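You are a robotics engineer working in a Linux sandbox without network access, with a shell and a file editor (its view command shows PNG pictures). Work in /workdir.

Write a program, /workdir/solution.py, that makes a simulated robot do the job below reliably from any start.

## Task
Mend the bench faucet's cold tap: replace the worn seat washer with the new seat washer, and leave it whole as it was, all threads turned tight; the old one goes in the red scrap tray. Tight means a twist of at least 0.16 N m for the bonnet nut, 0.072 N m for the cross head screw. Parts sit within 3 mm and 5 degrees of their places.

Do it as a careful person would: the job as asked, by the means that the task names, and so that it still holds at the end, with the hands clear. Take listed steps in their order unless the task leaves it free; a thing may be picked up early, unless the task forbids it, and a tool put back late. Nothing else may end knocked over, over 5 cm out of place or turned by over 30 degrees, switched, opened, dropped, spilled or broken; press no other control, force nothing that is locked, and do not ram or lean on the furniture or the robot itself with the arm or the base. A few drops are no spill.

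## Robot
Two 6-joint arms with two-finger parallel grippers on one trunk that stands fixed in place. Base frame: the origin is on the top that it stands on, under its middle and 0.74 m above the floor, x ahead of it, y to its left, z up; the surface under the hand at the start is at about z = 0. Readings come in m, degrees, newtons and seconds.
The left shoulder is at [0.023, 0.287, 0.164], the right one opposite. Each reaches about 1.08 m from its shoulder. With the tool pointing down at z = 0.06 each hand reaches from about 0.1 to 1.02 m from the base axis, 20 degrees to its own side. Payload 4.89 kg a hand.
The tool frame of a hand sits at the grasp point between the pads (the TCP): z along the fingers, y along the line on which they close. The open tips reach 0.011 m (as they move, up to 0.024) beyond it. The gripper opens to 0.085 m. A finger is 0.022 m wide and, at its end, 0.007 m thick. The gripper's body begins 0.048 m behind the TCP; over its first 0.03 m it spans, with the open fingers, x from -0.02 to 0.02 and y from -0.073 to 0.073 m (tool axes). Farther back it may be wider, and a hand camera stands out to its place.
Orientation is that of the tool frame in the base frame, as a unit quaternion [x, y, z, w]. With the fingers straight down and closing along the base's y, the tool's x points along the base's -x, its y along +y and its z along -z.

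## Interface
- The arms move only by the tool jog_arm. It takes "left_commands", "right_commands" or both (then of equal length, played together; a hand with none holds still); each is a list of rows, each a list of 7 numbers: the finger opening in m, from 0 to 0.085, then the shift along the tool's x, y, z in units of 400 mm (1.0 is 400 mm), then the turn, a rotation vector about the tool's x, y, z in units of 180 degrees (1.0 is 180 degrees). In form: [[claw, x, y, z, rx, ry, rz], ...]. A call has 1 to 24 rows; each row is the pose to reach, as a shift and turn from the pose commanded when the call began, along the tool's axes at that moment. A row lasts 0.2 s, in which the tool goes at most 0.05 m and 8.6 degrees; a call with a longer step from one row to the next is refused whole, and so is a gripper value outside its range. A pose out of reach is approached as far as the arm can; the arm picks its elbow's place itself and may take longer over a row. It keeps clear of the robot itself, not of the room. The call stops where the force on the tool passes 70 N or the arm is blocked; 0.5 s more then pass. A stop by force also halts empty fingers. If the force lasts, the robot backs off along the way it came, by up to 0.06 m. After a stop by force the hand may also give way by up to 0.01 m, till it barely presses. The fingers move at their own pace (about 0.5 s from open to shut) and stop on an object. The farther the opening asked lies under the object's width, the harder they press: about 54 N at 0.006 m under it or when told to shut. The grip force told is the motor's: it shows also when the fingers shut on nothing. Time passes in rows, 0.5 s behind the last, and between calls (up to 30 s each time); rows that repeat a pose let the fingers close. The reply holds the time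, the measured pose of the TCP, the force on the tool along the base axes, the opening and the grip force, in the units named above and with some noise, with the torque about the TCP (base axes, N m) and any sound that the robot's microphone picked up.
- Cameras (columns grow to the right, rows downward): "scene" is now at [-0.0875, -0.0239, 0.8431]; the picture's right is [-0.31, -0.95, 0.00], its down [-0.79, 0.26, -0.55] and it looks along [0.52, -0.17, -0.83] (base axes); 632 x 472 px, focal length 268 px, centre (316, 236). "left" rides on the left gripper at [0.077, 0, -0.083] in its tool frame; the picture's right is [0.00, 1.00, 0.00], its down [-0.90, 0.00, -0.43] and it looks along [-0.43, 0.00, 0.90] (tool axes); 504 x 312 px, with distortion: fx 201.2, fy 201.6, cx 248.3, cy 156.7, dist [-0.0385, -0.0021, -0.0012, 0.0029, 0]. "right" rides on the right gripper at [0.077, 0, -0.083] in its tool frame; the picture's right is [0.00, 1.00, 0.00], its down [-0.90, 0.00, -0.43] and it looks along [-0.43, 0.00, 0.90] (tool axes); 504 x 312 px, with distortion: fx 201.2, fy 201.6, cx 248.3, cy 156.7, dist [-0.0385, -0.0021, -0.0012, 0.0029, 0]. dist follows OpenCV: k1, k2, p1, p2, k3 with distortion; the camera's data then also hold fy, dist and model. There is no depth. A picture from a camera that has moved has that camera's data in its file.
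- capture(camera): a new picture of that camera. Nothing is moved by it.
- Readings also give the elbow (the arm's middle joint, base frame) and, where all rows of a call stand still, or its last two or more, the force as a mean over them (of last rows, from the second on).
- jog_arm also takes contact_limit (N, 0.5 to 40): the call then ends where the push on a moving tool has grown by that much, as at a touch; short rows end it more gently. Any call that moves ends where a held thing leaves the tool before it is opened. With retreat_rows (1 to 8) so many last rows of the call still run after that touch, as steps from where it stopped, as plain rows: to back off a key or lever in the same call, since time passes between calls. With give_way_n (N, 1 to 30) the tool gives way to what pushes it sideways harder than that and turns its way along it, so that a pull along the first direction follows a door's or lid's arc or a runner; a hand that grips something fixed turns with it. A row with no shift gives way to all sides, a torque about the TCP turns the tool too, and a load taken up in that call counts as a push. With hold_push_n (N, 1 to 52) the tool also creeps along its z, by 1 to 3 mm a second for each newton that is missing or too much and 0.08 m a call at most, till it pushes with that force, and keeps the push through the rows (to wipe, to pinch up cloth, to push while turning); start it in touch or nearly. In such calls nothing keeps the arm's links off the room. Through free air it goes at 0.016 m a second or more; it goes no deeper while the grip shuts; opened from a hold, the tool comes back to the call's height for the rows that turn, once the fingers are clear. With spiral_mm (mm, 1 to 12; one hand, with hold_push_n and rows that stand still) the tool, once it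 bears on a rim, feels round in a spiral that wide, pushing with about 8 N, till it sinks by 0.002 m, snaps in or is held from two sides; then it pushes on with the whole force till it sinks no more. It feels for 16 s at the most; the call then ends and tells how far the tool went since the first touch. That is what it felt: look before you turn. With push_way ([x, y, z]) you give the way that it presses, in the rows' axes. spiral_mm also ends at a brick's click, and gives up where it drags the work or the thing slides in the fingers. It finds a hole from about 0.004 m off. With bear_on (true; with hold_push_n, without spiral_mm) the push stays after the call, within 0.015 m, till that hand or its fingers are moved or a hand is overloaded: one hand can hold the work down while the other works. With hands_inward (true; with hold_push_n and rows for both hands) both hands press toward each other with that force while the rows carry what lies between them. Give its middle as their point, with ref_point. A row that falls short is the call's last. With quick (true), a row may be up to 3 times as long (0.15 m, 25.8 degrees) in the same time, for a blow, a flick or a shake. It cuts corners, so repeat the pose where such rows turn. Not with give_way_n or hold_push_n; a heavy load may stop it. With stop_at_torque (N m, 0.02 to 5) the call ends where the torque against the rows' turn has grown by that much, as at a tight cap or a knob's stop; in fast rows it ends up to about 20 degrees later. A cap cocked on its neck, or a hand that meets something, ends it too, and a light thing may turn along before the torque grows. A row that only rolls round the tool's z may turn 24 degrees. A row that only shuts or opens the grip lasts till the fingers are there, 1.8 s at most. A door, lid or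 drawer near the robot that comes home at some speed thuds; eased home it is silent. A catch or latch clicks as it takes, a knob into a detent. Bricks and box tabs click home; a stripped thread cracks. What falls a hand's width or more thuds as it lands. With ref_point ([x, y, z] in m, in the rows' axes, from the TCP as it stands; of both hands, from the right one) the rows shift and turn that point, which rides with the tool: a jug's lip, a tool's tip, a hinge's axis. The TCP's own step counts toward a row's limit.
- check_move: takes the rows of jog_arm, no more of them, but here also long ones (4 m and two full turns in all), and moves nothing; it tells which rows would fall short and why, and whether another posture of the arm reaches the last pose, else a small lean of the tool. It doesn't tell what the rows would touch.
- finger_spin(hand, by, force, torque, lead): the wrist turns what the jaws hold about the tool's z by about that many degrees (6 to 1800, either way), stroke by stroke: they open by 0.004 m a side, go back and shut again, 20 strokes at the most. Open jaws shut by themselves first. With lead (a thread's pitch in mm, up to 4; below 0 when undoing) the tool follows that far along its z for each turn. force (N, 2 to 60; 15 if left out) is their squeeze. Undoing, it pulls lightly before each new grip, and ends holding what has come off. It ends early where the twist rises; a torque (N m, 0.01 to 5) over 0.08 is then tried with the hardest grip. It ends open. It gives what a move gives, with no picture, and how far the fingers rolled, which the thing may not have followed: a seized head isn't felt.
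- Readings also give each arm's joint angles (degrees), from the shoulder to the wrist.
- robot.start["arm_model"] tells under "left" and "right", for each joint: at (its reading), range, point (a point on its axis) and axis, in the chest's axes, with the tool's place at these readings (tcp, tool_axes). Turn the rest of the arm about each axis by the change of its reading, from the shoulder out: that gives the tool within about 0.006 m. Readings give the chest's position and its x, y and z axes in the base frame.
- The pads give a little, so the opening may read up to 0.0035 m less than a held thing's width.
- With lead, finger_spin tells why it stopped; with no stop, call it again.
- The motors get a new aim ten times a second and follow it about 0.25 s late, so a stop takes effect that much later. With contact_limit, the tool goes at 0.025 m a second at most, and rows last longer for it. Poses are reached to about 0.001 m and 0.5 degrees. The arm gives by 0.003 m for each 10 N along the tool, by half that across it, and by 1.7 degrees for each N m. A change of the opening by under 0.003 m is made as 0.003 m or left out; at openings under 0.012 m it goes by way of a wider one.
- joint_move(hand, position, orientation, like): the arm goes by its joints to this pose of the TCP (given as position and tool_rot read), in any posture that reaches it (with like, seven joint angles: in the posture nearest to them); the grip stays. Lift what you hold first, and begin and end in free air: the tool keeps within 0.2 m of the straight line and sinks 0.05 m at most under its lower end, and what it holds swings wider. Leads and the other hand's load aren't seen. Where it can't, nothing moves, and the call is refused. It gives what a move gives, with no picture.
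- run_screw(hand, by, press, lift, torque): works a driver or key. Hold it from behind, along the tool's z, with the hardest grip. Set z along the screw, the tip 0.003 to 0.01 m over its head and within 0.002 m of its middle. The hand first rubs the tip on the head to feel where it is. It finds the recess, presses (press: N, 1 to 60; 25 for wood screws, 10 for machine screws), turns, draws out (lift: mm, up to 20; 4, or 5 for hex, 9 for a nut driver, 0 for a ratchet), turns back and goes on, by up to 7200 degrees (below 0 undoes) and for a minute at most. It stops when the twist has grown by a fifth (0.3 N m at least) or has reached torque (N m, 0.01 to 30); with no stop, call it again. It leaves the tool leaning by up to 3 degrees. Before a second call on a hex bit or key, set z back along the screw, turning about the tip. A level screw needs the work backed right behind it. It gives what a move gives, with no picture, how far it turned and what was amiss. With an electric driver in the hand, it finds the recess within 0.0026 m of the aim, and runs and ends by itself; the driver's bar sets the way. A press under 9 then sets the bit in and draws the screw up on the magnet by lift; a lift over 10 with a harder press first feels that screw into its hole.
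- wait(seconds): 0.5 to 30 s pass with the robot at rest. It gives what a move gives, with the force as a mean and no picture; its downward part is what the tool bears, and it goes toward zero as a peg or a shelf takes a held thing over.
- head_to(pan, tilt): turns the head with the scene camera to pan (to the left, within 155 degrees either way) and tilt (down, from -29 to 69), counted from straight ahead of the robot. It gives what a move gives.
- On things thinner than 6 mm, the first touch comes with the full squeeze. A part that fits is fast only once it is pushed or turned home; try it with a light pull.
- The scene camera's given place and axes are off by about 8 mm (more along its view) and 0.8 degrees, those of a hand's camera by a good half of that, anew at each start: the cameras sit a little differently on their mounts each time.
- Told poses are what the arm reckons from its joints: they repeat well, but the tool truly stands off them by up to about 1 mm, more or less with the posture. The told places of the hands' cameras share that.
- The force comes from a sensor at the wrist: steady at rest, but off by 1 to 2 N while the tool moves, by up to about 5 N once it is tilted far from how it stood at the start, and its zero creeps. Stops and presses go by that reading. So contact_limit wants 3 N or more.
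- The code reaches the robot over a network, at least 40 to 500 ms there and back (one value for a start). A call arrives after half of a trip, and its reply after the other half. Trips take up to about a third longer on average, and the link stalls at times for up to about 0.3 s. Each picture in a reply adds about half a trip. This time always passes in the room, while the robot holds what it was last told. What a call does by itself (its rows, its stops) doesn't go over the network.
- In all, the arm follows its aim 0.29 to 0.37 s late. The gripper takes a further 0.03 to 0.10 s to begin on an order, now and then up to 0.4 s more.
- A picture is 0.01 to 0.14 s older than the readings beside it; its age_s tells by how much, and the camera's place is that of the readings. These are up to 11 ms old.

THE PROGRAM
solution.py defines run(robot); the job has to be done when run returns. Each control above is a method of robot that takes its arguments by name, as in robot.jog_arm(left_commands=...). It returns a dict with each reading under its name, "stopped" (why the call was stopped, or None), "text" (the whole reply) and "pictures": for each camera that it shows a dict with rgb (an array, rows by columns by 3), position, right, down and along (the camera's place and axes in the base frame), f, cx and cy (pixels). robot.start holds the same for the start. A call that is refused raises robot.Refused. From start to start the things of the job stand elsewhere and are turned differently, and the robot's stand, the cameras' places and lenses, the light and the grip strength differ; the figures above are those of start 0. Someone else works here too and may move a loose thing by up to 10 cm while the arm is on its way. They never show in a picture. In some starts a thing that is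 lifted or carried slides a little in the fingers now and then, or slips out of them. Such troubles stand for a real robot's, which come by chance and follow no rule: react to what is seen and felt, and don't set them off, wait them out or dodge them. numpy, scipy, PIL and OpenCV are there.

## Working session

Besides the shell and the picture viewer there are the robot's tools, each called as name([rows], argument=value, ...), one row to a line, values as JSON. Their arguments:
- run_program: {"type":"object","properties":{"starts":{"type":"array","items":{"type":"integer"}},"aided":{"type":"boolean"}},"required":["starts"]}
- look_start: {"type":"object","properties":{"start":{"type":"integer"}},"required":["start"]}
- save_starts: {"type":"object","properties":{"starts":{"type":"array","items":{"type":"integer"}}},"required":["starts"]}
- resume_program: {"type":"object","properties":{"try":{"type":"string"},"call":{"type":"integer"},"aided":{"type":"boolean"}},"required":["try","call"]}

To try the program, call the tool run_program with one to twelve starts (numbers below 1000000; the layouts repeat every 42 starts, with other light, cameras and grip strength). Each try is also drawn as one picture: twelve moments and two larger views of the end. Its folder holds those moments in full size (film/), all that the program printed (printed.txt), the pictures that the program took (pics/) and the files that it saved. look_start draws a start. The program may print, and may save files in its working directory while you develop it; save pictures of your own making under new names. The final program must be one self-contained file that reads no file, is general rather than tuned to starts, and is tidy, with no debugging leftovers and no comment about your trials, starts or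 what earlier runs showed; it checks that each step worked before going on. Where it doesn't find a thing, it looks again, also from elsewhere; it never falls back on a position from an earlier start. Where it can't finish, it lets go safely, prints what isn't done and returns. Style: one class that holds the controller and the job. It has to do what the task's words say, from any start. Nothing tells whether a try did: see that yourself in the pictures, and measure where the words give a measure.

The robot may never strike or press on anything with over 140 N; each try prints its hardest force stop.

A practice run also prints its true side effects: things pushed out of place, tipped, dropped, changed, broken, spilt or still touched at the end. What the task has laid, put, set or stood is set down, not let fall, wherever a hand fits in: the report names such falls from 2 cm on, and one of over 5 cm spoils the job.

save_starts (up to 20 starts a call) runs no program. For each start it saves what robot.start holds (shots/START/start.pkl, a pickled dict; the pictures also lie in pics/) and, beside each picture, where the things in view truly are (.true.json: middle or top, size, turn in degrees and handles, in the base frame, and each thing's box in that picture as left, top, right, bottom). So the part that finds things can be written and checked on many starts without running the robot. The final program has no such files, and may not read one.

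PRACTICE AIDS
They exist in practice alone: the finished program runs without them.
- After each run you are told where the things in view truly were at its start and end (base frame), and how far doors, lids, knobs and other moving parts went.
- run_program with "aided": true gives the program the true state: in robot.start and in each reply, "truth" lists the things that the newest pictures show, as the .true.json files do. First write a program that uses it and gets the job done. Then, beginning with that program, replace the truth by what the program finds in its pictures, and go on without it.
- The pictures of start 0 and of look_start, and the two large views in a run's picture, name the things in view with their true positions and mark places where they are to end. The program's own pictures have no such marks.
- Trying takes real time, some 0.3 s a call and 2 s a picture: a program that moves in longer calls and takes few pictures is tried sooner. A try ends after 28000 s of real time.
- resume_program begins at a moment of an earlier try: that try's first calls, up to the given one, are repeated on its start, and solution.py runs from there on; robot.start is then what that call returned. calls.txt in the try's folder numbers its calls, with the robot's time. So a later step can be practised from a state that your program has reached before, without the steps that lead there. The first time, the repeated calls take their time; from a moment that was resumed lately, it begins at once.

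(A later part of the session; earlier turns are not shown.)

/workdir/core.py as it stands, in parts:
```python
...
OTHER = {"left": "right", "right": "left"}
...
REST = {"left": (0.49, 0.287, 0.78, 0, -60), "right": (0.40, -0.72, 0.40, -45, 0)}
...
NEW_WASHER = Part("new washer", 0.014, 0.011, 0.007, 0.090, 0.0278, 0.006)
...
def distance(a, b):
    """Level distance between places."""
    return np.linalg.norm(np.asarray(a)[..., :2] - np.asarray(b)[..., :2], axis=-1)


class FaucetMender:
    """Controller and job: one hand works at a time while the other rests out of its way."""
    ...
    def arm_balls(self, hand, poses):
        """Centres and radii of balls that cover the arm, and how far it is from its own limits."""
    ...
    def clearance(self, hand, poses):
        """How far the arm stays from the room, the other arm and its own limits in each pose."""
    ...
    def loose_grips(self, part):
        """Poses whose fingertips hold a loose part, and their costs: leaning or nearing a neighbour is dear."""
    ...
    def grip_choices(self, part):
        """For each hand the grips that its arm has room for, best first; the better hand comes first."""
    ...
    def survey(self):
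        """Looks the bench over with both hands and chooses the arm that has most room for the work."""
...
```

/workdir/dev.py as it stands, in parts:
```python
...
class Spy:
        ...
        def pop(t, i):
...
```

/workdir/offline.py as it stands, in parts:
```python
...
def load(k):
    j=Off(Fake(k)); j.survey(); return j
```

```bash
cd /workdir && sed -n 860,1190p core.py
```

```text
                self.travel(pose_at(self.driver, 0.22, look))
                picture = self.snap()
                middle = self.find_driver(picture, self.driver, 0.15, 0.0005)
                if middle is not None:
                    normal = np.cross(middle - self.camera(picture)[0], UP)[:2]
                    planes.append((normal, normal @ middle[:2], middle))
            if len(planes) < 2:
                self.driver = self.search(self.find_driver, "screwdriver")
            elif max(distance(plane[2], self.driver) for plane in planes) > 0.025:
                self.driver = planes[1][2]
            else:
                self.driver = np.r_[np.linalg.solve([p[0] for p in planes], [p[1] for p in planes]), 0]
                return
        raise RuntimeError("the screwdriver can't be located")

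    def take_driver(self):
        """Draws the driver from its stand by two flats of its handle, and notes where its tip is."""
        for _ in range(4):
            yaw = self.yaws_at(self.driver, self.driver_yaw, 60)[0]
            self.locate_driver(yaw)
            self.open_for(DRIVER)
            self.settle(pose_at(self.driver, 0.19, yaw))
            if self.feel(pose_at(self.driver, DRIVER.foot + DRIVER.hang, yaw), force=5):
                for turn in (0, 20, -20):
                    self.turn_to(yaw + turn)
                    if not self.close_on(DRIVER) or self.reading("finger_gap") < DRIVER.width - 0.0003:
                        break
                    self.open_for(DRIVER)
            if self.held:
                break
            self.open_for(DRIVER)
            self.rise(0.08)
        else:
            raise RuntimeError("the screwdriver can't be gripped")
        gripped = self.measured_pose()
        self.driver_yaw = gripped[3]
        self.feel(shifted(gripped, up=0.05), force=10)
        self.move(shifted(gripped, up=0.11))
        hole = self.find_stand_hole(gripped)
        if hole is not None:
            self.driver = hole
        self.tip = np.array([(self.driver - gripped[:3]) @ frame(gripped)[:, 0], 0, DRIVER.hang])

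    def tip_over(self, place, height, yaw):
        """The upright pose that has the driver's tip at this place and height."""
        return np.r_[np.r_[place[:2], height] - frame((0, 0, 0, yaw, 0)) @ self.tip, yaw, 0]

    def return_driver(self):
        """Slides the driver back into its stand, turned as it was."""
        for radius in (0.0025, 0.005):
            self.travel(self.tip_over(self.driver, STAND_TOP + 0.07, self.driver_yaw))
            hole = self.find_stand_hole(self.driver)
            if hole is not None:
                self.driver = hole
            for shift in [np.zeros(3), *(radius * unit(self.driver_yaw + np.array([0, 180, 60, 240, 120, 300])))]:
                pose = self.tip_over(self.driver + shift, DRIVER.foot, self.driver_yaw)
                if self.touch_down(pose, STAND_TOP + 0.014 - DRIVER.foot) < 0.02:
                    self.open_for(DRIVER)
                    self.rise(0.07)
                    return
                self.rise(0.008)
        raise RuntimeError("the screwdriver doesn't go into its stand")

    def gauge_tip(self, yaw):
        """Touches the handle's top with the tip, which tells how far the driver has slid in the fingers."""
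        slid = self.touch_down(self.tip_over(self.tap + 0.0135 * unit(yaw + 90), HANDLE_TOP, yaw), 0.02, 0.008)
        if slid < -0.007:
            raise RuntimeError("the driver's tip doesn't meet the handle")
        self.tip[2] += slid
        self.rise(0.018)
        return slid

    def screw_stroke(self, start, turn, level, **options):
        """Sets the tip on the screw at a yaw and turns it. True if the tip has ended in the recess."""
        self.settle(self.tip_over(self.tap, level + 0.012, start))
        self.follow(shifted(self.pose, up=-0.0145), step=0.004)
        if self.height() - self.tip[2] > level + 0.004:
            return False
        rise = SCREW_PITCH * turn / 360
        self.roll(turn, up=rise, pivot=self.tip, **options)
        tip = self.reading("position") + self.measured_axes() @ self.tip
        engaged = tip[2] < level + rise + 0.0015
        if engaged:
            self.tip[:2] += 0.7 * ((self.tap - tip) * [1, 1, 0] @ self.measured_axes())[:2]
        return engaged

    def lift_tip(self):
        self.follow(shifted(self.pose, up=self.height() + 0.012 - self.pose[2]), step=0.005)

    def screw_strokes(self, sense, level, **options):
        """Turns the screw stroke after stroke, feeling for the recess; gives its height after each."""
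        start = self.heading(self.hand, self.tap) - sense * (WRIST_RANGE - 10)
        self.travel(self.tip_over(self.tap, FAUCET_TOP + 0.03, start))
        self.gauge_tip(start)
        trials = [(0, 0), (1, 0), (-1, 0), (0, 1), (0, -1), (2, 0), (-2, 0), (1, 1), (-1, -1), (1, -1), (-1, 1),
                  (3, 0), (-3, 0), (2, 1), (-2, -1), (2, -1), (-2, 1)]
        misses, guess = 0, self.tip[:2].copy()
        for _ in range(45):
            engaged = self.screw_stroke(start, 270 * sense, level, **options)
            if engaged:
                level = self.height() - self.tip[2]
                misses, guess = 0, self.tip[:2].copy()
                yield level
            self.lift_tip()
            self.roll(start - self.pose[3], pivot=self.tip)
            if not engaged and self.gauge_tip(start) < 0.001:
                misses += 1
                self.tip[:2] = guess + 0.0015 * np.array(trials[misses % len(trials)])
                if misses == len(trials):
                    break
        raise RuntimeError("the driver doesn't get hold of the screw")

    def twist(self):
        """Torque about the vertical; positive where the hand turns clockwise against something."""
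        return self.reading("torque")[2]

    def wring(self, target, zero, step, pivot=(0, 0, 0)):
        """Turns on clockwise in small steps. True once the twist is reached, False at the wrist's end."""
        while self.twist() - zero < target:
            if self.pose[3] - step < self.heading(self.hand, self.tap) - WRIST_RANGE:
                return False
            self.roll(-step, pivot=pivot)
        return True

    # ----------------------------------------------------------------- the job

    def survey(self):
        """Looks the bench over with both hands and chooses the arm that has most room for the work."""
        pictures = []
        for hand in sorted(SIDE, key=lambda hand: SIDE[hand] * self.reading("position", hand)[1]):
            self.control(hand)
            self.move(np.array(LOOKOUT[hand], float))
        for hand in ("right", "left"):
            self.control(hand)
            pictures.append(self.snap())

        def locate(find, what, hand):
            self.control(hand)
            sightings = map(find, pictures if hand == "right" else pictures[::-1])
            found = next((seen for seen in sightings if seen is not None), None)
            return self.search(find, what) if found is None else found

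        self.note_taps(*locate(self.find_caps, "faucet", "right"))
        self.tray = locate(self.find_tray, "scrap tray", "right")
        self.driver = locate(self.find_driver, "screwdriver", "left")
        self.map_room(pictures)
        self.loose[NEW_WASHER] = locate(lambda picture: self.find_part(NEW_WASHER, picture, *BENCH), "new washer", "left")
        view = self.plan_view(pictures[1], self.driver, BOARD_TOP, 0.3, 0.003)
        boards = [blob for blob in self.blobs(view, view["wood"], 0.15) if distance(blob.centre, self.driver) < 0.12]
        self.driver_yaw = boards[0].angle + 90 if boards else 0.0

        def merit(hand):
            places = np.linspace(self.tap[:2], self.driver[:2], 6)
            poses = [pose_at(place, z, self.heading(hand, place)) for place in places for z in (0.2, 0.29)]
            at_tray = self.tray_pose(hand)
            return min(0.07, self.clearance(hand, poses).min()) - (0.035 if at_tray is None else at_tray[4] / 1500)

        self.worker = max(SIDE, key=merit)
        self.control(self.worker)
        first = next((hand for hand, _ in self.grip_choices(NEW_WASHER)), self.worker)
        self.control(OTHER[first])
        self.use(first)

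    def lay_washer_ready(self):
        self.take_loose(NEW_WASHER)
        self.note_parked(NEW_WASHER, self.measured_pose(), self.loose[NEW_WASHER].foot[2])
        self.open_for(NEW_WASHER)
        self.rise(0.05)

    def find_axis(self):
        """Grips the handle from two sides, which centres the hand on it."""
        self.use(self.worker)
        square = self.yaws_at(self.tap, self.tap_yaw, 180)[0]
        for turn in (30, -30):
            self.grip_at_tap(HANDLE, square + turn)
            self.note_axis()
            self.open_for(HANDLE)
            self.rise(0.06)

    def take_off(self, part):
        self.grip_at_tap(part, self.yaws_at(self.tap, self.tap_yaw, 180)[0])
        if not self.pull_free(28):
            raise RuntimeError(f"the {part.name} doesn't come off")
        self.park()

    def take_off_handle(self):
        """Undoes the screw, which stays in the handle, and lifts both off."""
        level = SCREW_TIGHT
        for _ in range(3):
            self.take_driver()
            levels = []
            for level in self.screw_strokes(1, level):
                levels.append(level)
                if level > SCREW_TIGHT + SCREW_TRAVEL - 0.0012 and len(levels) > 2 and level < levels[-3] + 0.0006:
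                    break
            self.lift_tip()
            self.return_driver()
            self.grip_at_tap(HANDLE, self.yaws_at(self.tap, self.tap_yaw, 180)[0])
            if self.pull_free(22):
                return self.park()
            self.open_for(HANDLE)
        raise RuntimeError("the handle doesn't come off")

    def regrip_nut(self, yaw):
        height = self.height()
        self.open_for(NUT)
        self.turn_to(yaw)
        self.settle(pose_at(self.tap, height, yaw))
        if not self.close_on(NUT):
            raise RuntimeError("the bonnet nut is not on the tap")
        self.note_axis()

    def take_off_nut(self):
        start = min(self.yaws_at(self.tap, self.tap_yaw + 90, 60))
        self.grip_at_tap(NUT, start)
        for _ in range(10):
            self.roll(240, up=NUT_PITCH * 240 / 360 + 0.0005)
            self.note_axis()
            if self.height() > NUT.foot + NUT.hang + 0.003 and self.pull_free(10):
                return self.park()
            self.regrip_nut(start)
        raise RuntimeError("the bonnet nut doesn't come off")

    def scrap_worn_washer(self):
        if self.tray_pose(self.worker) is None:
            self.use(OTHER[self.worker])
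        self.grip_at_tap(WORN_WASHER, self.yaws_at(self.tap, self.tap_yaw, 180)[0])
        if not self.pull_free(15):
            raise RuntimeError("the worn washer doesn't come out")
        steady = False
        for _ in range(5):
            pose = self.tray_pose(self.hand)
            if pose is None:
                break
            if steady:
                self.set_down(pose)
                return
            self.travel(shifted(pose, up=0.18))
            before = self.tray.centre
            self.tray = self.find_tray(self.snap()) or self.search(self.find_tray, "scrap tray")
            steady = distance(before, self.tray.centre) < 0.02
        raise RuntimeError("the scrap tray is out of reach")

    def tray_pose(self, hand):
        """The most upright pose that has a held washer on the tray's floor, well inside its rim."""
        inside = [self.tray.centre + along * unit(self.tray.angle) + across * unit(self.tray.angle + 90)
                  for along in (0, 0.02, -0.02, 0.035, -0.035) for across in (0, 0.018, -0.018)]
        for lean in (0, 12, 24):
            for place in inside:
                height = 0.008 + FINGER_HALF_WIDTH * np.sin(np.radians(lean))
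                poses = np.array([shifted(pose_at(place, height, yaw, lean), back=FINGER_REACH)
                                  for yaw in self.heading(hand, place) + np.arange(-140, 141, 20)])
                clearance = np.minimum(self.clearance(hand, poses), self.clearance(hand, poses + [0, 0, 0.18, 0, 0]))
                if clearance.max() > MARGIN:
                    return poses[np.argmax(np.minimum(clearance, 0.05) - abs(np.arange(15) - 7) * 1e-4)]
        return None

    def refit(self, part):
        self.use(self.worker)
        self.pick_up(part)
        yaw = self.fitted_yaw.get(part, self.yaws_at(self.tap, self.tap_yaw, 180)[0])
        for _ in range(3):
            self.lower_onto_tap(part, yaw)
            if self.press_home(part):
                return
            self.grip_at_tap(part, yaw)
            self.pull_free(28)
        raise RuntimeError(f"the {part.name} doesn't go home")

    def refit_nut(self):
        self.pick_up(NUT)
        start = self.heading(self.hand, self.tap) + WRIST_RANGE - 10
        self.lower_onto_tap(NUT, start)
        for _ in range(12):
            zero = self.twist()
            self.follow(shifted(self.pose, up=-0.0012), step=0.002)
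            if not self.roll(-240, up=-NUT_PITCH * 240 / 360, stop_at_torque=0.2) or self.twist() - zero > 0.12:
                if self.wring(NUT_TWIST, zero, 2):
                    break
            self.note_axis()
            self.relax()
            self.regrip_nut(self.yaws_at(self.tap, self.pose[3], 60, near=start)[0])
        else:
            raise RuntimeError("the bonnet nut doesn't get tight")
        self.relax()
        if not self.press_home(NUT):
            raise RuntimeError("the bonnet nut has jammed before it was down")

    def tighten_screw(self):
        self.take_driver()
        zero = self.twist()
        for level in self.screw_strokes(-1, SCREW_TIGHT + SCREW_TRAVEL + 0.0005, stop_at_torque=0.1):
            if level < SCREW_TIGHT + 0.0015 and (self.readings["stopped"] or self.twist() - zero > 0.06):
                self.bear(9)
                if self.wring(SCREW_TWIST, zero, 12, pivot=self.tip):
                    break
        self.relax()
        self.lift_tip()
        self.return_driver()

    def clear_hand(self):
        self.open_wide()
        self.travel(np.array(LOOKOUT[self.hand], float))

    def let_go_safely(self):
        """Puts down whatever is still held and lifts the hand clear."""
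        try:
            if self.held is DRIVER:
                self.return_driver()
            elif self.held and self.pull_free(8):
                self.park()
            self.held = None
            self.set_fingers(min(OPEN, self.reading("finger_gap") + 0.012))
            self.feel(shifted(self.pose, up=max(0.0, 0.21 - self.pose[2])), force=10)
        except (RuntimeError, self.robot.Refused) as trouble:
            print("Could not clear the hand:", trouble)

    def work(self):
        try:
            while self.todo:
                _, step, arguments = self.todo[0]
                getattr(self, step)(*arguments)
                self.todo.pop(0)
            print("The cold tap has its new washer and is whole again.")
        except (RuntimeError, self.robot.Refused) as trouble:
            print(f"Stopped: {trouble}. Not done: {'; '.join(step[0] for step in self.todo)}.")
            self.let_go_safely()


def run(robot):
    FaucetMender(robot).work()
```

```bash
cd /workdir && cat dev.py build.py edit.py offline.py t1.py replay.py data.py mont.py; ls runs | tail -30
```

```text
# ======================================================================= dev harness
import pickle, os, traceback, time as _time
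RESUME = @RESUME@


class Spy:
    """Logs every call and what the truth shows."""
    def __init__(s, robot):
        s.robot, s.start, s.Refused = robot, robot.start, robot.Refused
        s.n, s.job, s.true, s.inhand = 0, None, {}, None
        s.log = open("x_log.txt", "w")
        s.watch(robot.start)
    def say(s, *a):
        print(*a); print(*a, file=s.log, flush=True)
    def watch(s, reply):
        j = s.job
        for o in reply.get("truth") or []:
            if "centre" not in o: continue
            c = np.array(o["centre"]); old = s.true.get(o["name"]); s.true[o["name"]] = o
            if j is None or f"{j.hand}_position" not in reply and old is None: continue
            r = reply if f"{j.hand}_position" in reply else j.readings
            R = Rotation.from_quat(r[f"{j.hand}_tool_rot"]).as_matrix()
            rel = R.T @ (c - r[f"{j.hand}_position"])
            near = np.hypot(*rel[:2]) < 0.016 and 0 < rel[2] < 0.115
            if old is not None and not near and (np.linalg.norm(c - old["centre"]) > 0.0035 or abs(o.get("tilt", 0) - old.get("tilt", 0)) > 10):
                if o["name"] in ("bench faucet", "faucet parts board", "red scrap tray", "red shop towel", "faucet leaflet") or np.linalg.norm(c - old["centre"]) > 0.008:
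                    print("   ~moved", s.n, o["name"], old["centre"], "->", o["centre"], "yaw", old.get("yaw"), o.get("yaw"), "tilt", o.get("tilt"), file=s.log, flush=True)
            if near and j.held and j.held.name.split()[-1] in o["name"] and (j.held.name[:3] in o["name"] or "washer" not in o["name"]):
                now = (o["name"], rel, o.get("tilt"))
                if s.inhand is None or s.inhand[0] != now[0] or np.linalg.norm(s.inhand[1] - rel) > 0.0019 or abs(s.inhand[2] - now[2]) > 2:
                    print("   ~held", s.n, o["name"], (rel * 1000).round(1), "tilt", o.get("tilt"), "(SLID)" if s.inhand and s.inhand[0] == now[0] else "", file=s.log, flush=True)
                    s.inhand = now
        if j is not None and not j.held: s.inhand = None
    def __getattr__(s, name):
        f = getattr(s.robot, name)
        def call(**k):
            reply = f(**k); s.n += 1
            j = s.job; h = j.hand
            who = "<".join(x.name for x in traceback.extract_stack()[:-1][::-1] if x.name not in ("jog", "follow", "work", "run", "<module>") and not x.name.startswith(("_run", "run_", "<")))
            if name == "check_move":
                if "short" in reply["text"]: print("%3d check: short %s" % (s.n, who[:60]), file=s.log, flush=True)
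                return reply
            if f"{h}_position" in reply:
                old = j.readings; j.readings = reply; p = j.measured_pose(); j.readings = old
                print("%3d %6.1f %s %7.1f %7.1f %6.1f %6.1f %5.1f F %5.1f %5.1f %5.1f Tz %5.2f g %4.1f %2.0fN %s %s %s" % (s.n, reply["time_s"], h[0], *(p[:3] * 1000), *p[3:], *reply[h + "_force"], reply[h + "_torque"][2], reply[h + "_finger_gap"] * 1000, reply[h + "_gripper_force"], who[:60], reply.get("heard") or "", "STOP" if reply["stopped"] else ""), file=s.log, flush=True)
                st = reply["stopped"] or ""
                if st and "changed by as much" not in st and "torque" not in st: s.say("   !!", s.n, st[:200])
                if "out of reach" in reply["text"]: s.say("   !!", s.n, [l for l in reply["text"].split("\n") if "out of reach" in l][0][:200])
            else:
                print("%3d %s %s" % (s.n, name, who[:60]), file=s.log, flush=True)
            s.watch(reply)
            return reply
        return call


def run(robot):
    np.set_printoptions(suppress=True, precision=4, linewidth=150)
    spy = Spy(robot)
    job = FaucetMender(spy)
    if RESUME:
        saved = pickle.load(open(RESUME, "rb")); spy.n = saved.pop("n"); spy.true = saved.pop("true")
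        parts = {p.name: p for p in globals().values() if isinstance(p, Part)}
        saved["loose"] = {n: Place(*v) for n, v in saved["loose"].items()}
        for k in ("parked", "fitted_yaw", "loose"): saved[k] = {parts[n]: v for n, v in saved[k].items()}
        for k in ("tray",): saved[k] = saved[k] and Blob(*saved[k])
        saved["held"] = parts.get(saved["held"]); saved["todo"] = job.todo[-saved["todo"]:]
        job.__dict__.update(saved); job.resync()
    spy.job = job

    class Todo(list):
        def pop(t, i):
            done = list.pop(t, i)
            T = lambda n: np.array(spy.true[n]["centre"]) if n in spy.true else np.full(3, np.nan)
            note = ""
            if done[1] in ("survey", "find_axis", "take_off_nut", "refit_nut"):
                note = "worker %s tap-true %s" % (job.worker, ((job.tap - T("fluted cold handle" if done[1] in ("survey", "find_axis") else "cold stem cartridge"))[:2] * 1000).round(1))
            if done[1] in ("take_off_handle", "tighten_screw"): note = "tip %s" % (job.tip * 1000).round(1)
            print("== call %d t %.0f done: %s %s" % (spy.n, job.readings["time_s"], done[0], note), file=spy.log, flush=True)
            d = {k: v for k, v in job.__dict__.items() if k not in ("robot", "readings")}
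            for k in ("parked", "fitted_yaw"): d[k] = {p.name: v for p, v in d[k].items()}
            d["tray"] = tuple(d["tray"]); d["loose"] = {p.name: tuple(v) for p, v in d["loose"].items()}
            d.update(held=job.held and job.held.name, todo=len(t), n=spy.n, true=spy.true)
            pickle.dump(d, open("x_ck%d.pkl" % spy.n, "wb"))
    job.todo = Todo(job.todo)
    def note(name, show):
        f = getattr(job, name)
        def g(*a, **k):
            r = f(*a, **k); print("   ~" + name, show(r, *a), file=spy.log, flush=True); return r
        setattr(job, name, g)
    def seen(r, part, *a):
        t = [o for n, o in spy.true.items() if part.name.split()[-1] in n and (part.name[:3] in n or "washer" not in n)]
        return "%s %s true %s tilt %s" % (part.name, r and "%s n=%d err %.1f" % (r.foot, len(r.around), 1000 * distance(r.foot, t[0]["centre"]) if t else -1), t and t[0]["centre"], t and t[0].get("tilt"))
    note("find_part", seen)
    note("press_home", lambda r, part: "%s %s %.1f" % (part.name, r, 1000 * (job.height() - 0.012 - FITS[part].top - FINGER_REACH)))
    @HOOK@
    job.work()
import sys
core=open('core.py').read()
if len(sys.argv)>1 and sys.argv[1]=='final': open('solution.py','w').write(core)
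else:
    res=repr('/workdir/'+sys.argv[1]) if len(sys.argv)>1 and sys.argv[1]!='-' else 'None'
    hook=open(sys.argv[2]).read().strip().replace('\n','\n    ') if len(sys.argv)>2 else 'pass'
    open('solution.py','w').write(core+open('dev.py').read().replace('@RESUME@',res).replace('@HOOK@',hook))
import re
def swap(name,new,path='core.py'):
    "replace a method (with its decorator) by new text"
    s=open(path).read()
    m=re.search(r'^(    @staticmethod\n)?    def %s\(.*?(?=^    (?:def |@|# ---)|^def |\Z)'%name,s,re.S|re.M)
    assert m,name
    tail='\n\n' if s[m.end():].startswith('def ') else '\n'
    open(path,'w').write(s[:m.start()]+(new.strip('\n')+'\n'+tail if new.strip() else '')+s[m.end():])
def rep(a,b,path='core.py',n=1):
    s=open(path).read(); assert s.count(a)>=1 and (n==0 or s.count(a)==n),(s.count(a),a)
    open(path,'w').write(s.replace(a,b))
import pickle,numpy as np,importlib,time
import core
from core import *
L=pickle.load(open('layouts.pkl','rb'))
class Fake:
    Refused=ValueError
    def __init__(s,k):
        s.start=pickle.load(open('shots/%d/start.pkl'%k,'rb')); s.k=k
        s.p={h:pickle.load(open(L[k]['dir']+'/x_over%s.pkl'%h[0].upper(),'rb')) for h in SIDE}
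    def capture(s,camera): return s.p[camera]
class Off(FaucetMender):
    def move(s,t,*a,**k): s.pose=t
    def resync(s,*a): s.pose=s.measured_pose()
    def search(s,find,what): raise RuntimeError('search '+what)
    def use(s,h): s.hand=h
    def measured_pose(s,hand=None): return np.array(LOOKOUT[hand or s.hand],float)
def load(k):
    j=Off(Fake(k)); j.survey(); return j
from offline import *
import sys
Off.reaches=lambda s,c:True
for k in map(int,sys.argv[1:]):
    t0=time.process_time()
    l=L[k]
    try: j=load(k)
    except RuntimeError as e: print(k,e); continue
    err=lambda p,n:'%3.0f'%(1000*distance(p,l[n]['centre'])) if n in l else '  -'
    ch=j.grip_choices(NEW_WASHER); h,ps=ch[0]; p=ps[0]; w=j.loose[NEW_WASHER].foot
    P,C=j.loose_grips(NEW_WASHER); c=C[np.argmin(abs(P-p).sum(1))]
    spots=[]
    for i in range(6):
        s=next(j.free_spots(),None)
        if s is None: break
        j.loose[CAP._replace(name=str(i))]=Place(s); spots.append(distance(s,j.tap))
    tp=j.tray_pose(j.worker)
    print('%2d'%k,'wash',err(w,'new seat washer'),'%2.0f'%(1000*(w[2]+0.006-l['new seat washer']['centre'][2])),j.worker[0],h[0],p[3:],'cost %.1f'%c,'n',[len(q) for _,q in ch],'clr %2.0f'%(1000*j.clearance(h,p)[0]),'spots',len(spots),'%.2f'%max(spots+[0]),'tray',tp if tp is None else tp[4],'%.1fs'%(time.process_time()-t0))
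import pickle,json,glob,re,numpy as np,cv2
import core
from core import *
np.set_printoptions(suppress=True,precision=4,linewidth=160)
class Still:
    Refused=ValueError
    def __init__(s): s.start=pickle.load(open('shots/0/start.pkl','rb'))
    def capture(s,camera): return {'pictures':{camera:s.next}}
def job(ck):
    j=FaucetMender(Still()); saved=pickle.load(open(ck,'rb')); saved.pop('n'); j.true=saved.pop('true')
    parts={p.name:p for p in vars(core).values() if isinstance(p,Part)}
    saved['loose']={n:Place(*v) for n,v in saved.get('loose',{}).items()}
    for k in ("parked","fitted_yaw","loose"): saved[k]={parts[n]:v for n,v in saved[k].items()}
    saved['tray']=Blob(*saved['tray'][:5])
    saved['held']=parts.get(saved['held']); saved.pop('todo'); j.__dict__.update(saved); return j
def pic(j,f):
    d=json.load(open(f[:-4]+'.json')); d={k:(np.array(v) if isinstance(v,list) else v) for k,v in d.items()}
    d['rgb']=cv2.imread(f)[...,::-1].copy(); j.hand=re.search('(left|right)',f.split('/')[-1]).group(1); j.robot.next=d
    return j.snap()
def show(view,keys=('wood','mat')):
    l=np.clip(np.exp(view['light'])*110,0,255).astype(np.uint8); im=np.dstack([l,l,l])
    for k,c in zip(keys,(2,1,0)): im[view[k],c]=255
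    return im
"pictures in which parked parts are in view: (job, picture file, {part: place})"
import glob,re,pickle
from replay import *
def cases(pattern):
    for run in sorted(glob.glob(pattern)):
        cks=sorted(glob.glob(run+'/x_ck*.pkl'),key=lambda f:int(re.search(r'ck(\d+)',f).group(1)))
        ns=[int(re.search(r'ck(\d+)',f).group(1)) for f in cks]
        calls=[int(l.split()[0]) for l in open(run+'/x_log.txt') if ' capture ' in l]
        files=[f for f in sorted(glob.glob(run+'/pics/*t.png')) if '/000_' not in f][-len(calls):]
        for n,f in zip(calls,files):
            k=sum(m<n for m in ns)
            if 0<k<len(cks):
                j=job(cks[k-1]); nxt=job(cks[k])
                parts={p:v for p,v in j.parked.items() if p in nxt.parked}
                if parts: yield j,f,parts
import sys, cv2, numpy as np
def mont(files, out, cols=2, scale=1.0):
    ims=[cv2.imread(f) if isinstance(f,str) else f for f in files]
    ims=[cv2.resize(i,None,fx=scale,fy=scale,interpolation=cv2.INTER_CUBIC if scale>1 else cv2.INTER_AREA) if scale!=1 else i for i in ims]
    h=max(i.shape[0] for i in ims); w=max(i.shape[1] for i in ims)
    rows=(len(ims)+cols-1)//cols
    M=np.zeros((rows*h,cols*w,3),np.uint8)
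    for k,i in enumerate(ims):
        r,c=divmod(k,cols); M[r*h:r*h+i.shape[0],c*w:c*w+i.shape[1]]=i
    cv2.imwrite(out,M)
if __name__=='__main__':
    mont(sys.argv[4:],sys.argv[1],int(sys.argv[2]),float(sys.argv[3]))
030_start30
030_start4
031_start0
031_start2
031_start30
031_start4
032_start2
033_start2
034_start0
034_start11
034_start15
034_start20
034_start21
034_start24
034_start27
034_start29
034_start3
034_start30
034_start4
034_start7
035_start1
035_start10
035_start12
035_start21
035_start5
035_start6
036_start20
037_start2
037_start20
037_start24
```

```bash
cd /workdir && python t1.py 0 7 15 21 27 38; diff <(sed -n '/def map_room/,/self.room = /p' old/core_033.py) <(sed -n '/def map_room/,/self.room = /p' core.py); diff <(sed -n '/def arm_balls/,/def clearance/p' old/core_033.py) <(sed -n '/def arm_balls/,/def clearance/p' core.py); cat runs/034_start21/x_log.txt; ls runs/034_start21/pics; sed -n '/def find_washer/,/def find_stand/p' old/core_033.py
```

```text
 0 wash   7 -1 l l [40. 25.] cost 18.7 n [3] clr 27 spots 6 0.20 tray 0.0 2.7s
 7 wash   7  0 l l [0. 0.] cost -1.5 n [135, 130] clr 47 spots 6 0.49 tray 24.0 9.7s
15 wash   5  0 l l [-170.  -25.] cost 1.9 n [48, 1] clr 27 spots 6 0.23 tray None 3.2s
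21 search faucet
27 wash  12  0 r r [-20.   0.] cost -1.5 n [59, 33] clr 29 spots 6 0.33 tray 0.0 3.5s
38 wash   9  0 l l [ 0. 15.] cost 0.6 n [59, 7] clr 33 spots 6 0.46 tray 12.0 9.8s
15c15,16
<         heights[(abs(along + 0.05) < 0.17) & (abs(across) < 0.1) | (distance(places, self.tray.centre) < 0.1)] = 0.02
---
>         known = (abs(along + 0.05) < 0.17) & (abs(across) < 0.1) | (distance(places, self.tray.centre) < 0.1)
>         heights[known] = 0.02 * ~low[known]
23,25c23,25
<         limits = [(apart - radii[:few, None] - radii[-last:]).min((1, 2)) - 0.028,
<                   (distance(centres[:, -last:], base) - radii[-last:]).min(1) - 0.085,
<                   0.815 - span, span - 0.12, distance(wrist, base) - 0.135,
---
>         limits = [(apart - radii[:few, None] - radii[-last:]).min((1, 2)) - 0.003,
>                   (distance(centres[:, -last:], base) - radii[-last:]).min(1) - 0.06,
>                   0.835 - span, span - 0.135, distance(wrist, base) - 0.13,
  1    2.6 r   339.4  -250.0  399.9   -0.1  12.2 F   0.4   0.2  -0.1 Tz  0.03 g 85.2  0N move<survey  
  2    4.7 l   339.8   250.3  399.8    0.1  11.9 F   0.0   0.1   0.5 Tz  0.02 g 85.2  0N move<survey  
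  3 capture snap<survey
  4 capture snap<survey
  5    6.7 r   340.4  -249.7  399.8   -0.1  11.7 F   0.1   0.5   0.2 Tz  0.04 g 85.2  0N move<search<locate<survey  
  6 capture snap<search<locate<survey
  7    9.4 r   299.2   -50.2  399.8    0.0  11.7 F   0.4  -0.5   0.1 Tz  0.00 g 85.2  0N move<search<locate<survey  
  8 capture snap<search<locate<survey
  9   12.4 l   339.7   250.4  399.8   -0.0  11.9 F  -0.2   0.0   0.6 Tz  0.02 g 85.2  0N set_fingers<let_go_safely  
 10   13.7 l   339.7   250.4  399.8   -0.0  11.9 F   0.2   0.0   0.5 Tz  0.02 g 85.2  0N feel<let_go_safely  
000_left.json
000_left.png
000_right.json
000_right.png
000_scene.json
000_scene.png
003_right.json
003_right.png
004_left.json
004_left.png
007_right.json
007_right.png
009_right.json
009_right.png
    def find_washer(self, picture, near=(0.3, 0), half=(0.3, 0.8), cell=0.001, bias=0.0):
        """The black washer: its middle, and as outline the points of the board that stand beside it.

        At the board's edge a positive bias favours its lying on the board, a negative one on the mat.
        """
        view = self.plan_view(picture, near, 0.01, half, cell)
        eye = self.camera(picture)[0]
        patches = ndimage.label(ndimage.binary_opening(view["wood"], iterations=round(0.003 / cell)))[0]
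        for blob, brown in self.dark_spots(view, NEW_WASHER.width):
            heights = np.r_[0.006, 0.006 + BOARD_TOP, np.arange(0.05, 0.15, 0.01)]
            low, high, *sight = eye + (blob.centre - eye) * (heights[:, None] - eye[2]) / (0.01 - eye[2])
            others = [(place, 0.03) for place in self.parked.values()] + [(self.driver, 0.04), ((0, 0), 0.08)]
            others += [(place, 0.1) for place in self.base.values()]
            if (blob.short < 0.0105 or brown > 0.8 or self.room.query(sight)[0].min() < 0.02
                    or any(distance(low, place) < radius for place, radius in others)):
                continue
            near = (patches > 0) & (distance(view["places"], low) < 0.045)
            board = view["places"][near]
            if len(board) > 20:
                nearest = patches[near] == patches[near][np.argmin(distance(board, low))]
                hull = cv2.convexHull(board[nearest, :2].astype(np.float32))
                inside = sum(cv2.pointPolygonTest(hull, tuple(place[:2]), True) for place in (low, high))
                if inside + 0.007 + bias > 0:
                    return blob._replace(centre=high, outline=board[:0])
            return blob._replace(centre=low, outline=board[::max(1, len(board) // 1500)] - low)
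        return None

    def find_stand_hole(self, near):
```

```bash
cd /workdir && python mont.py v/a.png 2 1.4 runs/034_start21/pics/003_right.png runs/034_start21/pics/004_left.png runs/034_start21/pics/007_right.png runs/034_start21/pics/009_right.png; python - <<'E'
import pickle
L=pickle.load(open('layouts.pkl','rb'))
for k in (21,0):
  for n,o in L[k].items():
    print(k,n,o if n=='dir' else (o.get('centre'),o.get('yaw'),o.get('tilt')))
E
```

```text
21 bench faucet ([0.26, 0.196, 0.077], -52.0, 0)
21 new seat washer ([0.188, 0.442, 0.015], 172.0, 0)
21 fluted cold handle ([0.314, 0.174, 0.116], -52.0, 0)
21 blue button cap ([0.314, 0.174, 0.144], -52.0, 0)
21 scrap (None, -120.0, None)
21 faucet leaflet ([0.576, 0.221, 0.133], -91.0, 0)
21 short cross screwdriver ([0.363, 0.529, 0.086], -94.0, 1)
21 red scrap tray ([0.253, -0.083, 0.011], -120.0, 0)
21 red shop towel ([0.273, -0.374, 0.018], None, None)
21 dir runs/025_start21
0 bench faucet ([0.255, 0.044, 0.077], -82.0, 0)
0 fluted cold handle ([0.291, -0.002, 0.116], -82.0, 0)
0 blue button cap ([0.291, -0.002, 0.144], -82.0, 0)
0 scrap (None, -65.0, None)
0 faucet leaflet ([0.616, -0.011, 0.133], -86.0, 0)
0 short cross screwdriver ([0.389, 0.34, 0.086], -87.0, 1)
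0 red scrap tray ([0.316, -0.243, 0.011], -65.0, 0)
0 faucet parts board ([0.327, 0.357, 0.03], -87.0, 0)
0 new seat washer ([0.196, 0.218, 0.007], 3.0, 90)
0 dir runs/024_start0
```

View /workdir/v/a.png

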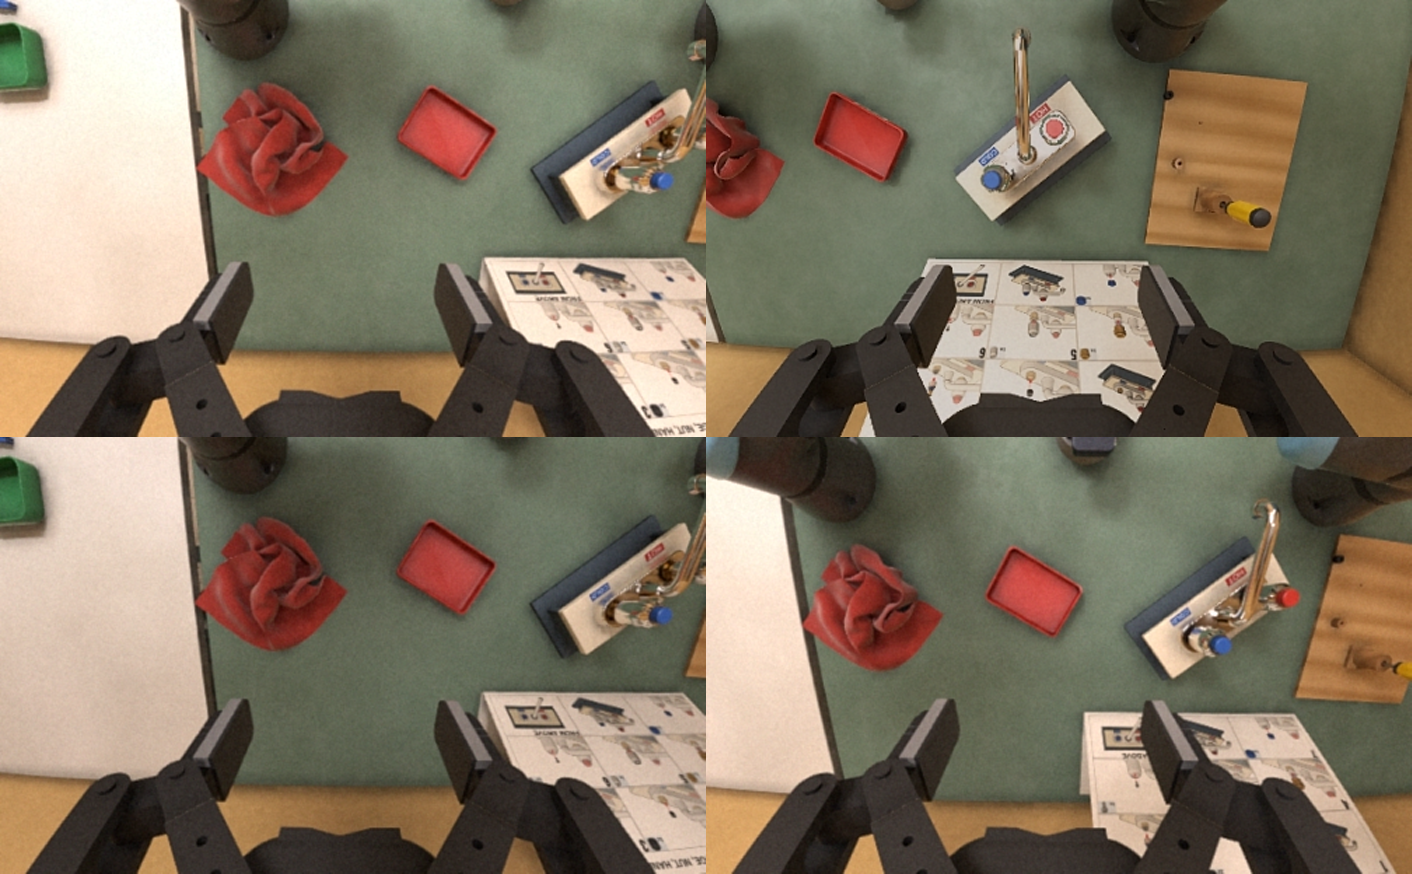

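```bash
cd /workdir && cat > t2.py <<'E'
from offline import *
import replay,json,re,glob,sys
def loadpic(f):
    d=json.load(open(f[:-4]+'.json')); d={k:(np.array(v) if isinstance(v,list) else v) for k,v in d.items()}
    d['rgb']=cv2.imread(f)[...,::-1].copy(); return d
class Seq:
    Refused=ValueError
    def __init__(s,k,run):
        s.start=pickle.load(open('shots/%d/start.pkl'%k,'rb')); s.files=[f for f in sorted(glob.glob(run+'/pics/*t.png')) if '/000_' not in f]
    def capture(s,camera):
        f=s.files.pop(0); assert camera in f,(camera,f); return {'pictures':{camera:loadpic(f)}}
class Off2(Off):
    search=FaucetMender.search
    def reaches(s,c): return True
if __name__=='__main__':
    j=Off2(Seq(21,'runs/034_start21')); j.survey()
    print(j.worker,j.hand,j.loose[NEW_WASHER].foot,len(j.loose[NEW_WASHER].around))
    for h,p in j.grip_choices(NEW_WASHER): print(h,len(p),p[:8],j.clearance(h,p[:8]))
E
python t2.py
```

```text
left left [0.1922 0.4315 0.009 ] 0
left 3 [[ 0.1983  0.4338  0.0369 20.     35.    ]
 [ 0.1978  0.4348  0.0369 30.     35.    ]
 [ 0.199   0.4435  0.0336 60.     55.    ]] [0.0285 0.0272 0.03  ]
```

```bash
cd /workdir && cat > why.py <<'E'
from t2 import *
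def why(j,hand,pose):
    poses=np.atleast_2d(pose); centres,radii,own=j.arm_balls(hand,poses)
    idle,ir,_=j.arm_balls(OTHER[hand],np.array([REST[OTHER[hand]]],float))
    gaps=dict(room=j.room.query(centres,distance_upper_bound=0.2)[0],floor=centres[...,2],wall=j.wall-centres[...,1],mast=distance(centres,(0,0))-0.06,idle=(np.linalg.norm(centres[:,:,None]-idle[0],axis=-1)-ir).min(-1))
    r={k[0]+str(np.argmin(v-radii)):(v-radii).min() for k,v in gaps.items()}; r['own']=own[0]
    k=min(r,key=r.get); return k,r[k]
def table(j,hand,part=NEW_WASHER):
    P,C=j.loose_grips(part)
    for lean in sorted(set(P[:,4])):
        row=[]
        for p,c in zip(P,C):
            if p[4]!=lean: continue
            w=min((why(j,hand,p+[0,0,u,0,0])+(u,) for u in (0,0.08,0.18)),key=lambda t:t[1])
            if w[1]>-0.005: row.append('%d:%s/%.0f@%.0f(c%.0f)'%(p[3],w[0],w[1]*1000,w[2]*100,c))
        print(hand[0],lean,' '.join(row))
if __name__=='__main__':
    j=Off2(Seq(21,'runs/034_start21')); j.survey()
    table(j,'left'); table(j,'right')
    j=load(0); print(j.loose[NEW_WASHER].foot); table(j,'left'); table(j,'right')
E
python why.py
```

```text
l -25.0 140:r0/2@0(c1) 150:r0/5@0(c1) 160:r0/9@0(c1) 170:r0/14@0(c1) 180:r1/20@18(c1) 190:m6/10@18(c1)
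l -15.0 
l 0.0 
l 15.0 
l 25.0 -40:r0/2@0(c1) -30:r0/5@0(c1) -20:r0/9@0(c1) -10:r0/14@0(c1) 0:r1/20@18(c1) 10:m6/10@18(c1)
l 35.0 -60:own/4@0(c1) -50:r0/4@0(c1) -40:r0/1@0(c1) -30:r0/-1@0(c1) -20:r0/1@0(c1) -10:r0/6@0(c1) 0:r0/12@0(c1) 10:r0/20@0(c1) 20:r0/29@0(c1) 30:m6/25@18(c1) 40:own/13@0(c1) 50:own/-1@0(c1)
l 45.0 -70:r19/-0@0(c2) -60:r19/12@0(c2) -50:r0/16@0(c2) -40:r0/8@0(c2) -30:r0/2@0(c2) -20:r0/-1@0(c2) -10:r0/1@0(c2) 0:r0/7@0(c2) 10:r0/15@0(c2) 20:r19/2@0(c2) 30:r19/-1@0(c2) 40:r19/8@0(c2) 50:own/21@0(c2) 60:own/6@0(c2)
l 55.0 -50:r22/4@0(c2) -40:r0/15@0(c2) -30:r0/6@0(c2) -20:r0/1@0(c2) -10:r0/-0@0(c2) 0:r0/4@0(c2) 10:r19/7@0(c2) 50:r20/20@0(c2) 60:own/30@0(c2) 70:own/13@0(c2)
r -25.0 
r -15.0 
r 0.0 
r 15.0 
r 25.0 
r 35.0 
r 45.0 
r 55.0 -30:m6/6@18(c2) -20:m5/4@0(c2) -10:m5/0@8(c2)
[0.1959 0.225  0.    ]
l -25.0 -170:r23/11@0(c20) -160:r23/15@0(c20) -150:r23/21@0(c19) -140:r23/27@0(c19) -130:own/15@0(c8) -120:own/-2@0(c7) 30:own/1@0(c21) 40:r21/-5@0(c21) 120:r25/-5@0(c21) 130:r25/-4@0(c21)
l -15.0 -180:own/-4@0(c20) -170:r23/14@0(c20) -160:r23/15@0(c19) -150:r23/18@0(c19) -140:own/19@0(c18) -130:own/8@0(c7) -120:own/-2@0(c2) 30:own/-1@0(c20) 40:r25/1@0(c20) 110:r25/-1@0(c20) 120:r25/5@0(c20) 130:r25/10@0(c20)
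l 0.0 -180:own/7@0(c18) -170:own/7@0(c18) -160:own/7@0(c18) -150:own/7@0(c17) -140:own/8@0(c17) -130:own/9@0(c6) -120:own/10@0(c6) -110:own/11@0(c0) -100:own/12@0(c-0) -90:own/12@0(c-1) -80:own/13@0(c0) -70:own/13@0(c6) -60:own/13@0(c16) -50:own/13@0(c17) -40:own/13@0(c17) -30:own/7@0(c18) -20:own/7@0(c18) -10:own/7@0(c18) 0:own/7@0(c18) 10:own/7@0(c18) 20:own/7@0(c18) 30:own/7@0(c17) 40:r25/1@0(c17) 100:r25/0@0(c0) 110:r25/8@0(c6) 120:own/13@0(c16) 130:own/13@0(c17) 140:own/13@0(c17)
l 15.0 -150:own/-1@0(c20) -140:own/11@0(c20) -130:r21/10@0(c20) -120:r21/1@0(c20) -110:r21/2@0(c19) -100:r21/4@0(c19) -90:r21/6@0(c19) -80:r21/10@0(c19) -70:r21/15@0(c20) -60:r24/14@0(c20) -50:r24/16@0(c20) -40:r24/16@0(c20) -30:r24/19@0(c20) -20:r24/15@0(c20) -10:r24/12@0(c20) 0:r24/12@0(c20) 10:r24/14@0(c20) 20:r24/15@0(c19) 30:r24/18@0(c19) 40:r25/18@0(c18) 50:own/8@0(c7) 60:own/-2@0(c2)
l 25.0 -150:own/1@0(c21) -140:r21/-5@0(c21) -70:r21/2@0(c20) -60:r24/10@0(c21) -50:r24/12@0(c21) -40:r24/14@0(c21) -30:r24/9@0(c21) -20:r24/7@0(c21) -10:r24/8@0(c21) 0:r24/9@0(c21) 10:r24/11@0(c20) 20:r24/15@0(c20) 30:r24/21@0(c19) 40:r24/27@0(c19) 50:own/15@0(c8) 60:own/-2@0(c7)
l 35.0 -150:r21/-2@0(c21) -40:r20/0@0(c21) -30:r24/2@0(c21) -20:r24/1@0(c21) -10:r24/1@0(c21) 0:r24/3@0(c21) 10:r24/8@0(c21) 20:r24/14@0(c20) 30:r24/23@0(c20) 40:r24/29@0(c19) 50:own/13@8(c19)
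l 45.0 0:r24/-4@0(c22) 10:r24/4@0(c21) 20:r24/10@0(c21) 30:r19/13@0(c20) 40:r19/16@0(c20) 50:own/9@8(c19)
l 55.0 10:r24/-4@0(c22) 50:own/10@8(c20)
r -25.0 20:i20/-1@0(c21) 30:r21/4@0(c21) 40:r21/-5@0(c21) 120:r25/-5@0(c21) 130:r25/-4@0(c21) 140:r25/-4@0(c21) 150:r25/-5@0(c21) 160:r25/-3@0(c21) 170:r23/8@0(c21) 180:r23/9@0(c21) 190:m6/11@0(c20) 200:m6/4@0(c20) 210:m6/-4@0(c19)
r -15.0 -70:m6/-3@0(c7) -60:m6/-1@0(c8) -50:i25/-1@8(c18) 20:i25/9@8(c20) 30:r24/12@0(c20) 40:r25/1@0(c20) 110:r25/-1@0(c20) 120:r25/5@0(c20) 130:r25/10@0(c20) 140:r25/13@0(c20) 150:r25/13@0(c20) 160:r23/15@0(c20) 170:r23/12@0(c20) 180:r23/12@0(c20) 190:r23/14@0(c20) 200:m6/10@0(c19) 210:m6/6@0(c19) 220:m6/2@0(c18)
r 0.0 -90:m6/24@0(c-1) -80:m6/24@0(c0) -70:m6/24@0(c6) -60:m6/24@0(c16) -50:i25/15@8(c17) -40:i25/6@8(c17) 0:i25/-1@8(c18) 10:i25/8@8(c18) 20:r24/14@0(c18) 30:r24/14@0(c17) 40:r25/1@0(c17) 100:r25/0@0(c0) 110:r25/8@0(c6) 120:r25/21@0(c16) 130:r23/21@0(c17) 140:r23/18@0(c17) 150:r23/19@0(c18) 160:r23/19@0(c18) 170:r23/19@0(c18) 180:r23/16@0(c18) 190:r23/13@0(c18) 200:r23/14@0(c18) 210:r23/14@0(c17) 220:r23/15@0(c17) 230:r23/18@0(c6)
r 15.0 -90:r21/6@0(c19) -80:r21/10@0(c19) -70:r21/15@0(c20) -60:r24/14@0(c20) -50:r24/16@0(c20) -40:r24/16@0(c20) -30:i25/16@0(c20) -20:i25/14@0(c20) -10:r24/12@0(c20) 0:r24/12@0(c20) 10:r24/14@0(c20) 20:m6/10@0(c19) 30:m6/6@0(c19) 40:m6/2@0(c18) 50:m6/-1@0(c7) 60:m6/-4@0(c2) 110:m6/-3@0(c7) 120:m6/-1@0(c8) 130:m6/3@0(c18) 140:m6/7@0(c19) 150:i20/5@0(c19) 160:i20/4@0(c20) 170:i20/5@0(c20) 180:i20/7@0(c20) 190:i20/11@0(c20) 200:r23/15@0(c20) 210:r23/12@0(c20) 220:r23/12@0(c20) 230:r21/10@0(c20)
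r 25.0 -70:r21/2@0(c20) -60:r24/10@0(c21) -50:r24/12@0(c21) -40:r24/14@0(c21) -30:r24/9@0(c21) -20:r24/7@0(c21) -10:r24/8@0(c21) 0:r24/9@0(c21) 10:m6/11@0(c20) 20:m6/4@0(c20) 30:m6/-4@0(c19) 200:i20/-1@0(c21) 210:r21/4@0(c21) 220:r21/-5@0(c21)
r 35.0 -40:r20/0@0(c21) -30:r24/2@0(c21) -20:r24/1@0(c21) -10:r24/1@0(c21) 0:r24/3@0(c21) 10:r24/8@0(c21) 20:m6/4@0(c20)
r 45.0 0:r24/-4@0(c22) 10:r24/4@0(c21) 20:r24/10@0(c21) 30:m6/-0@8(c20)
r 55.0 10:r24/-4@0(c22)
```

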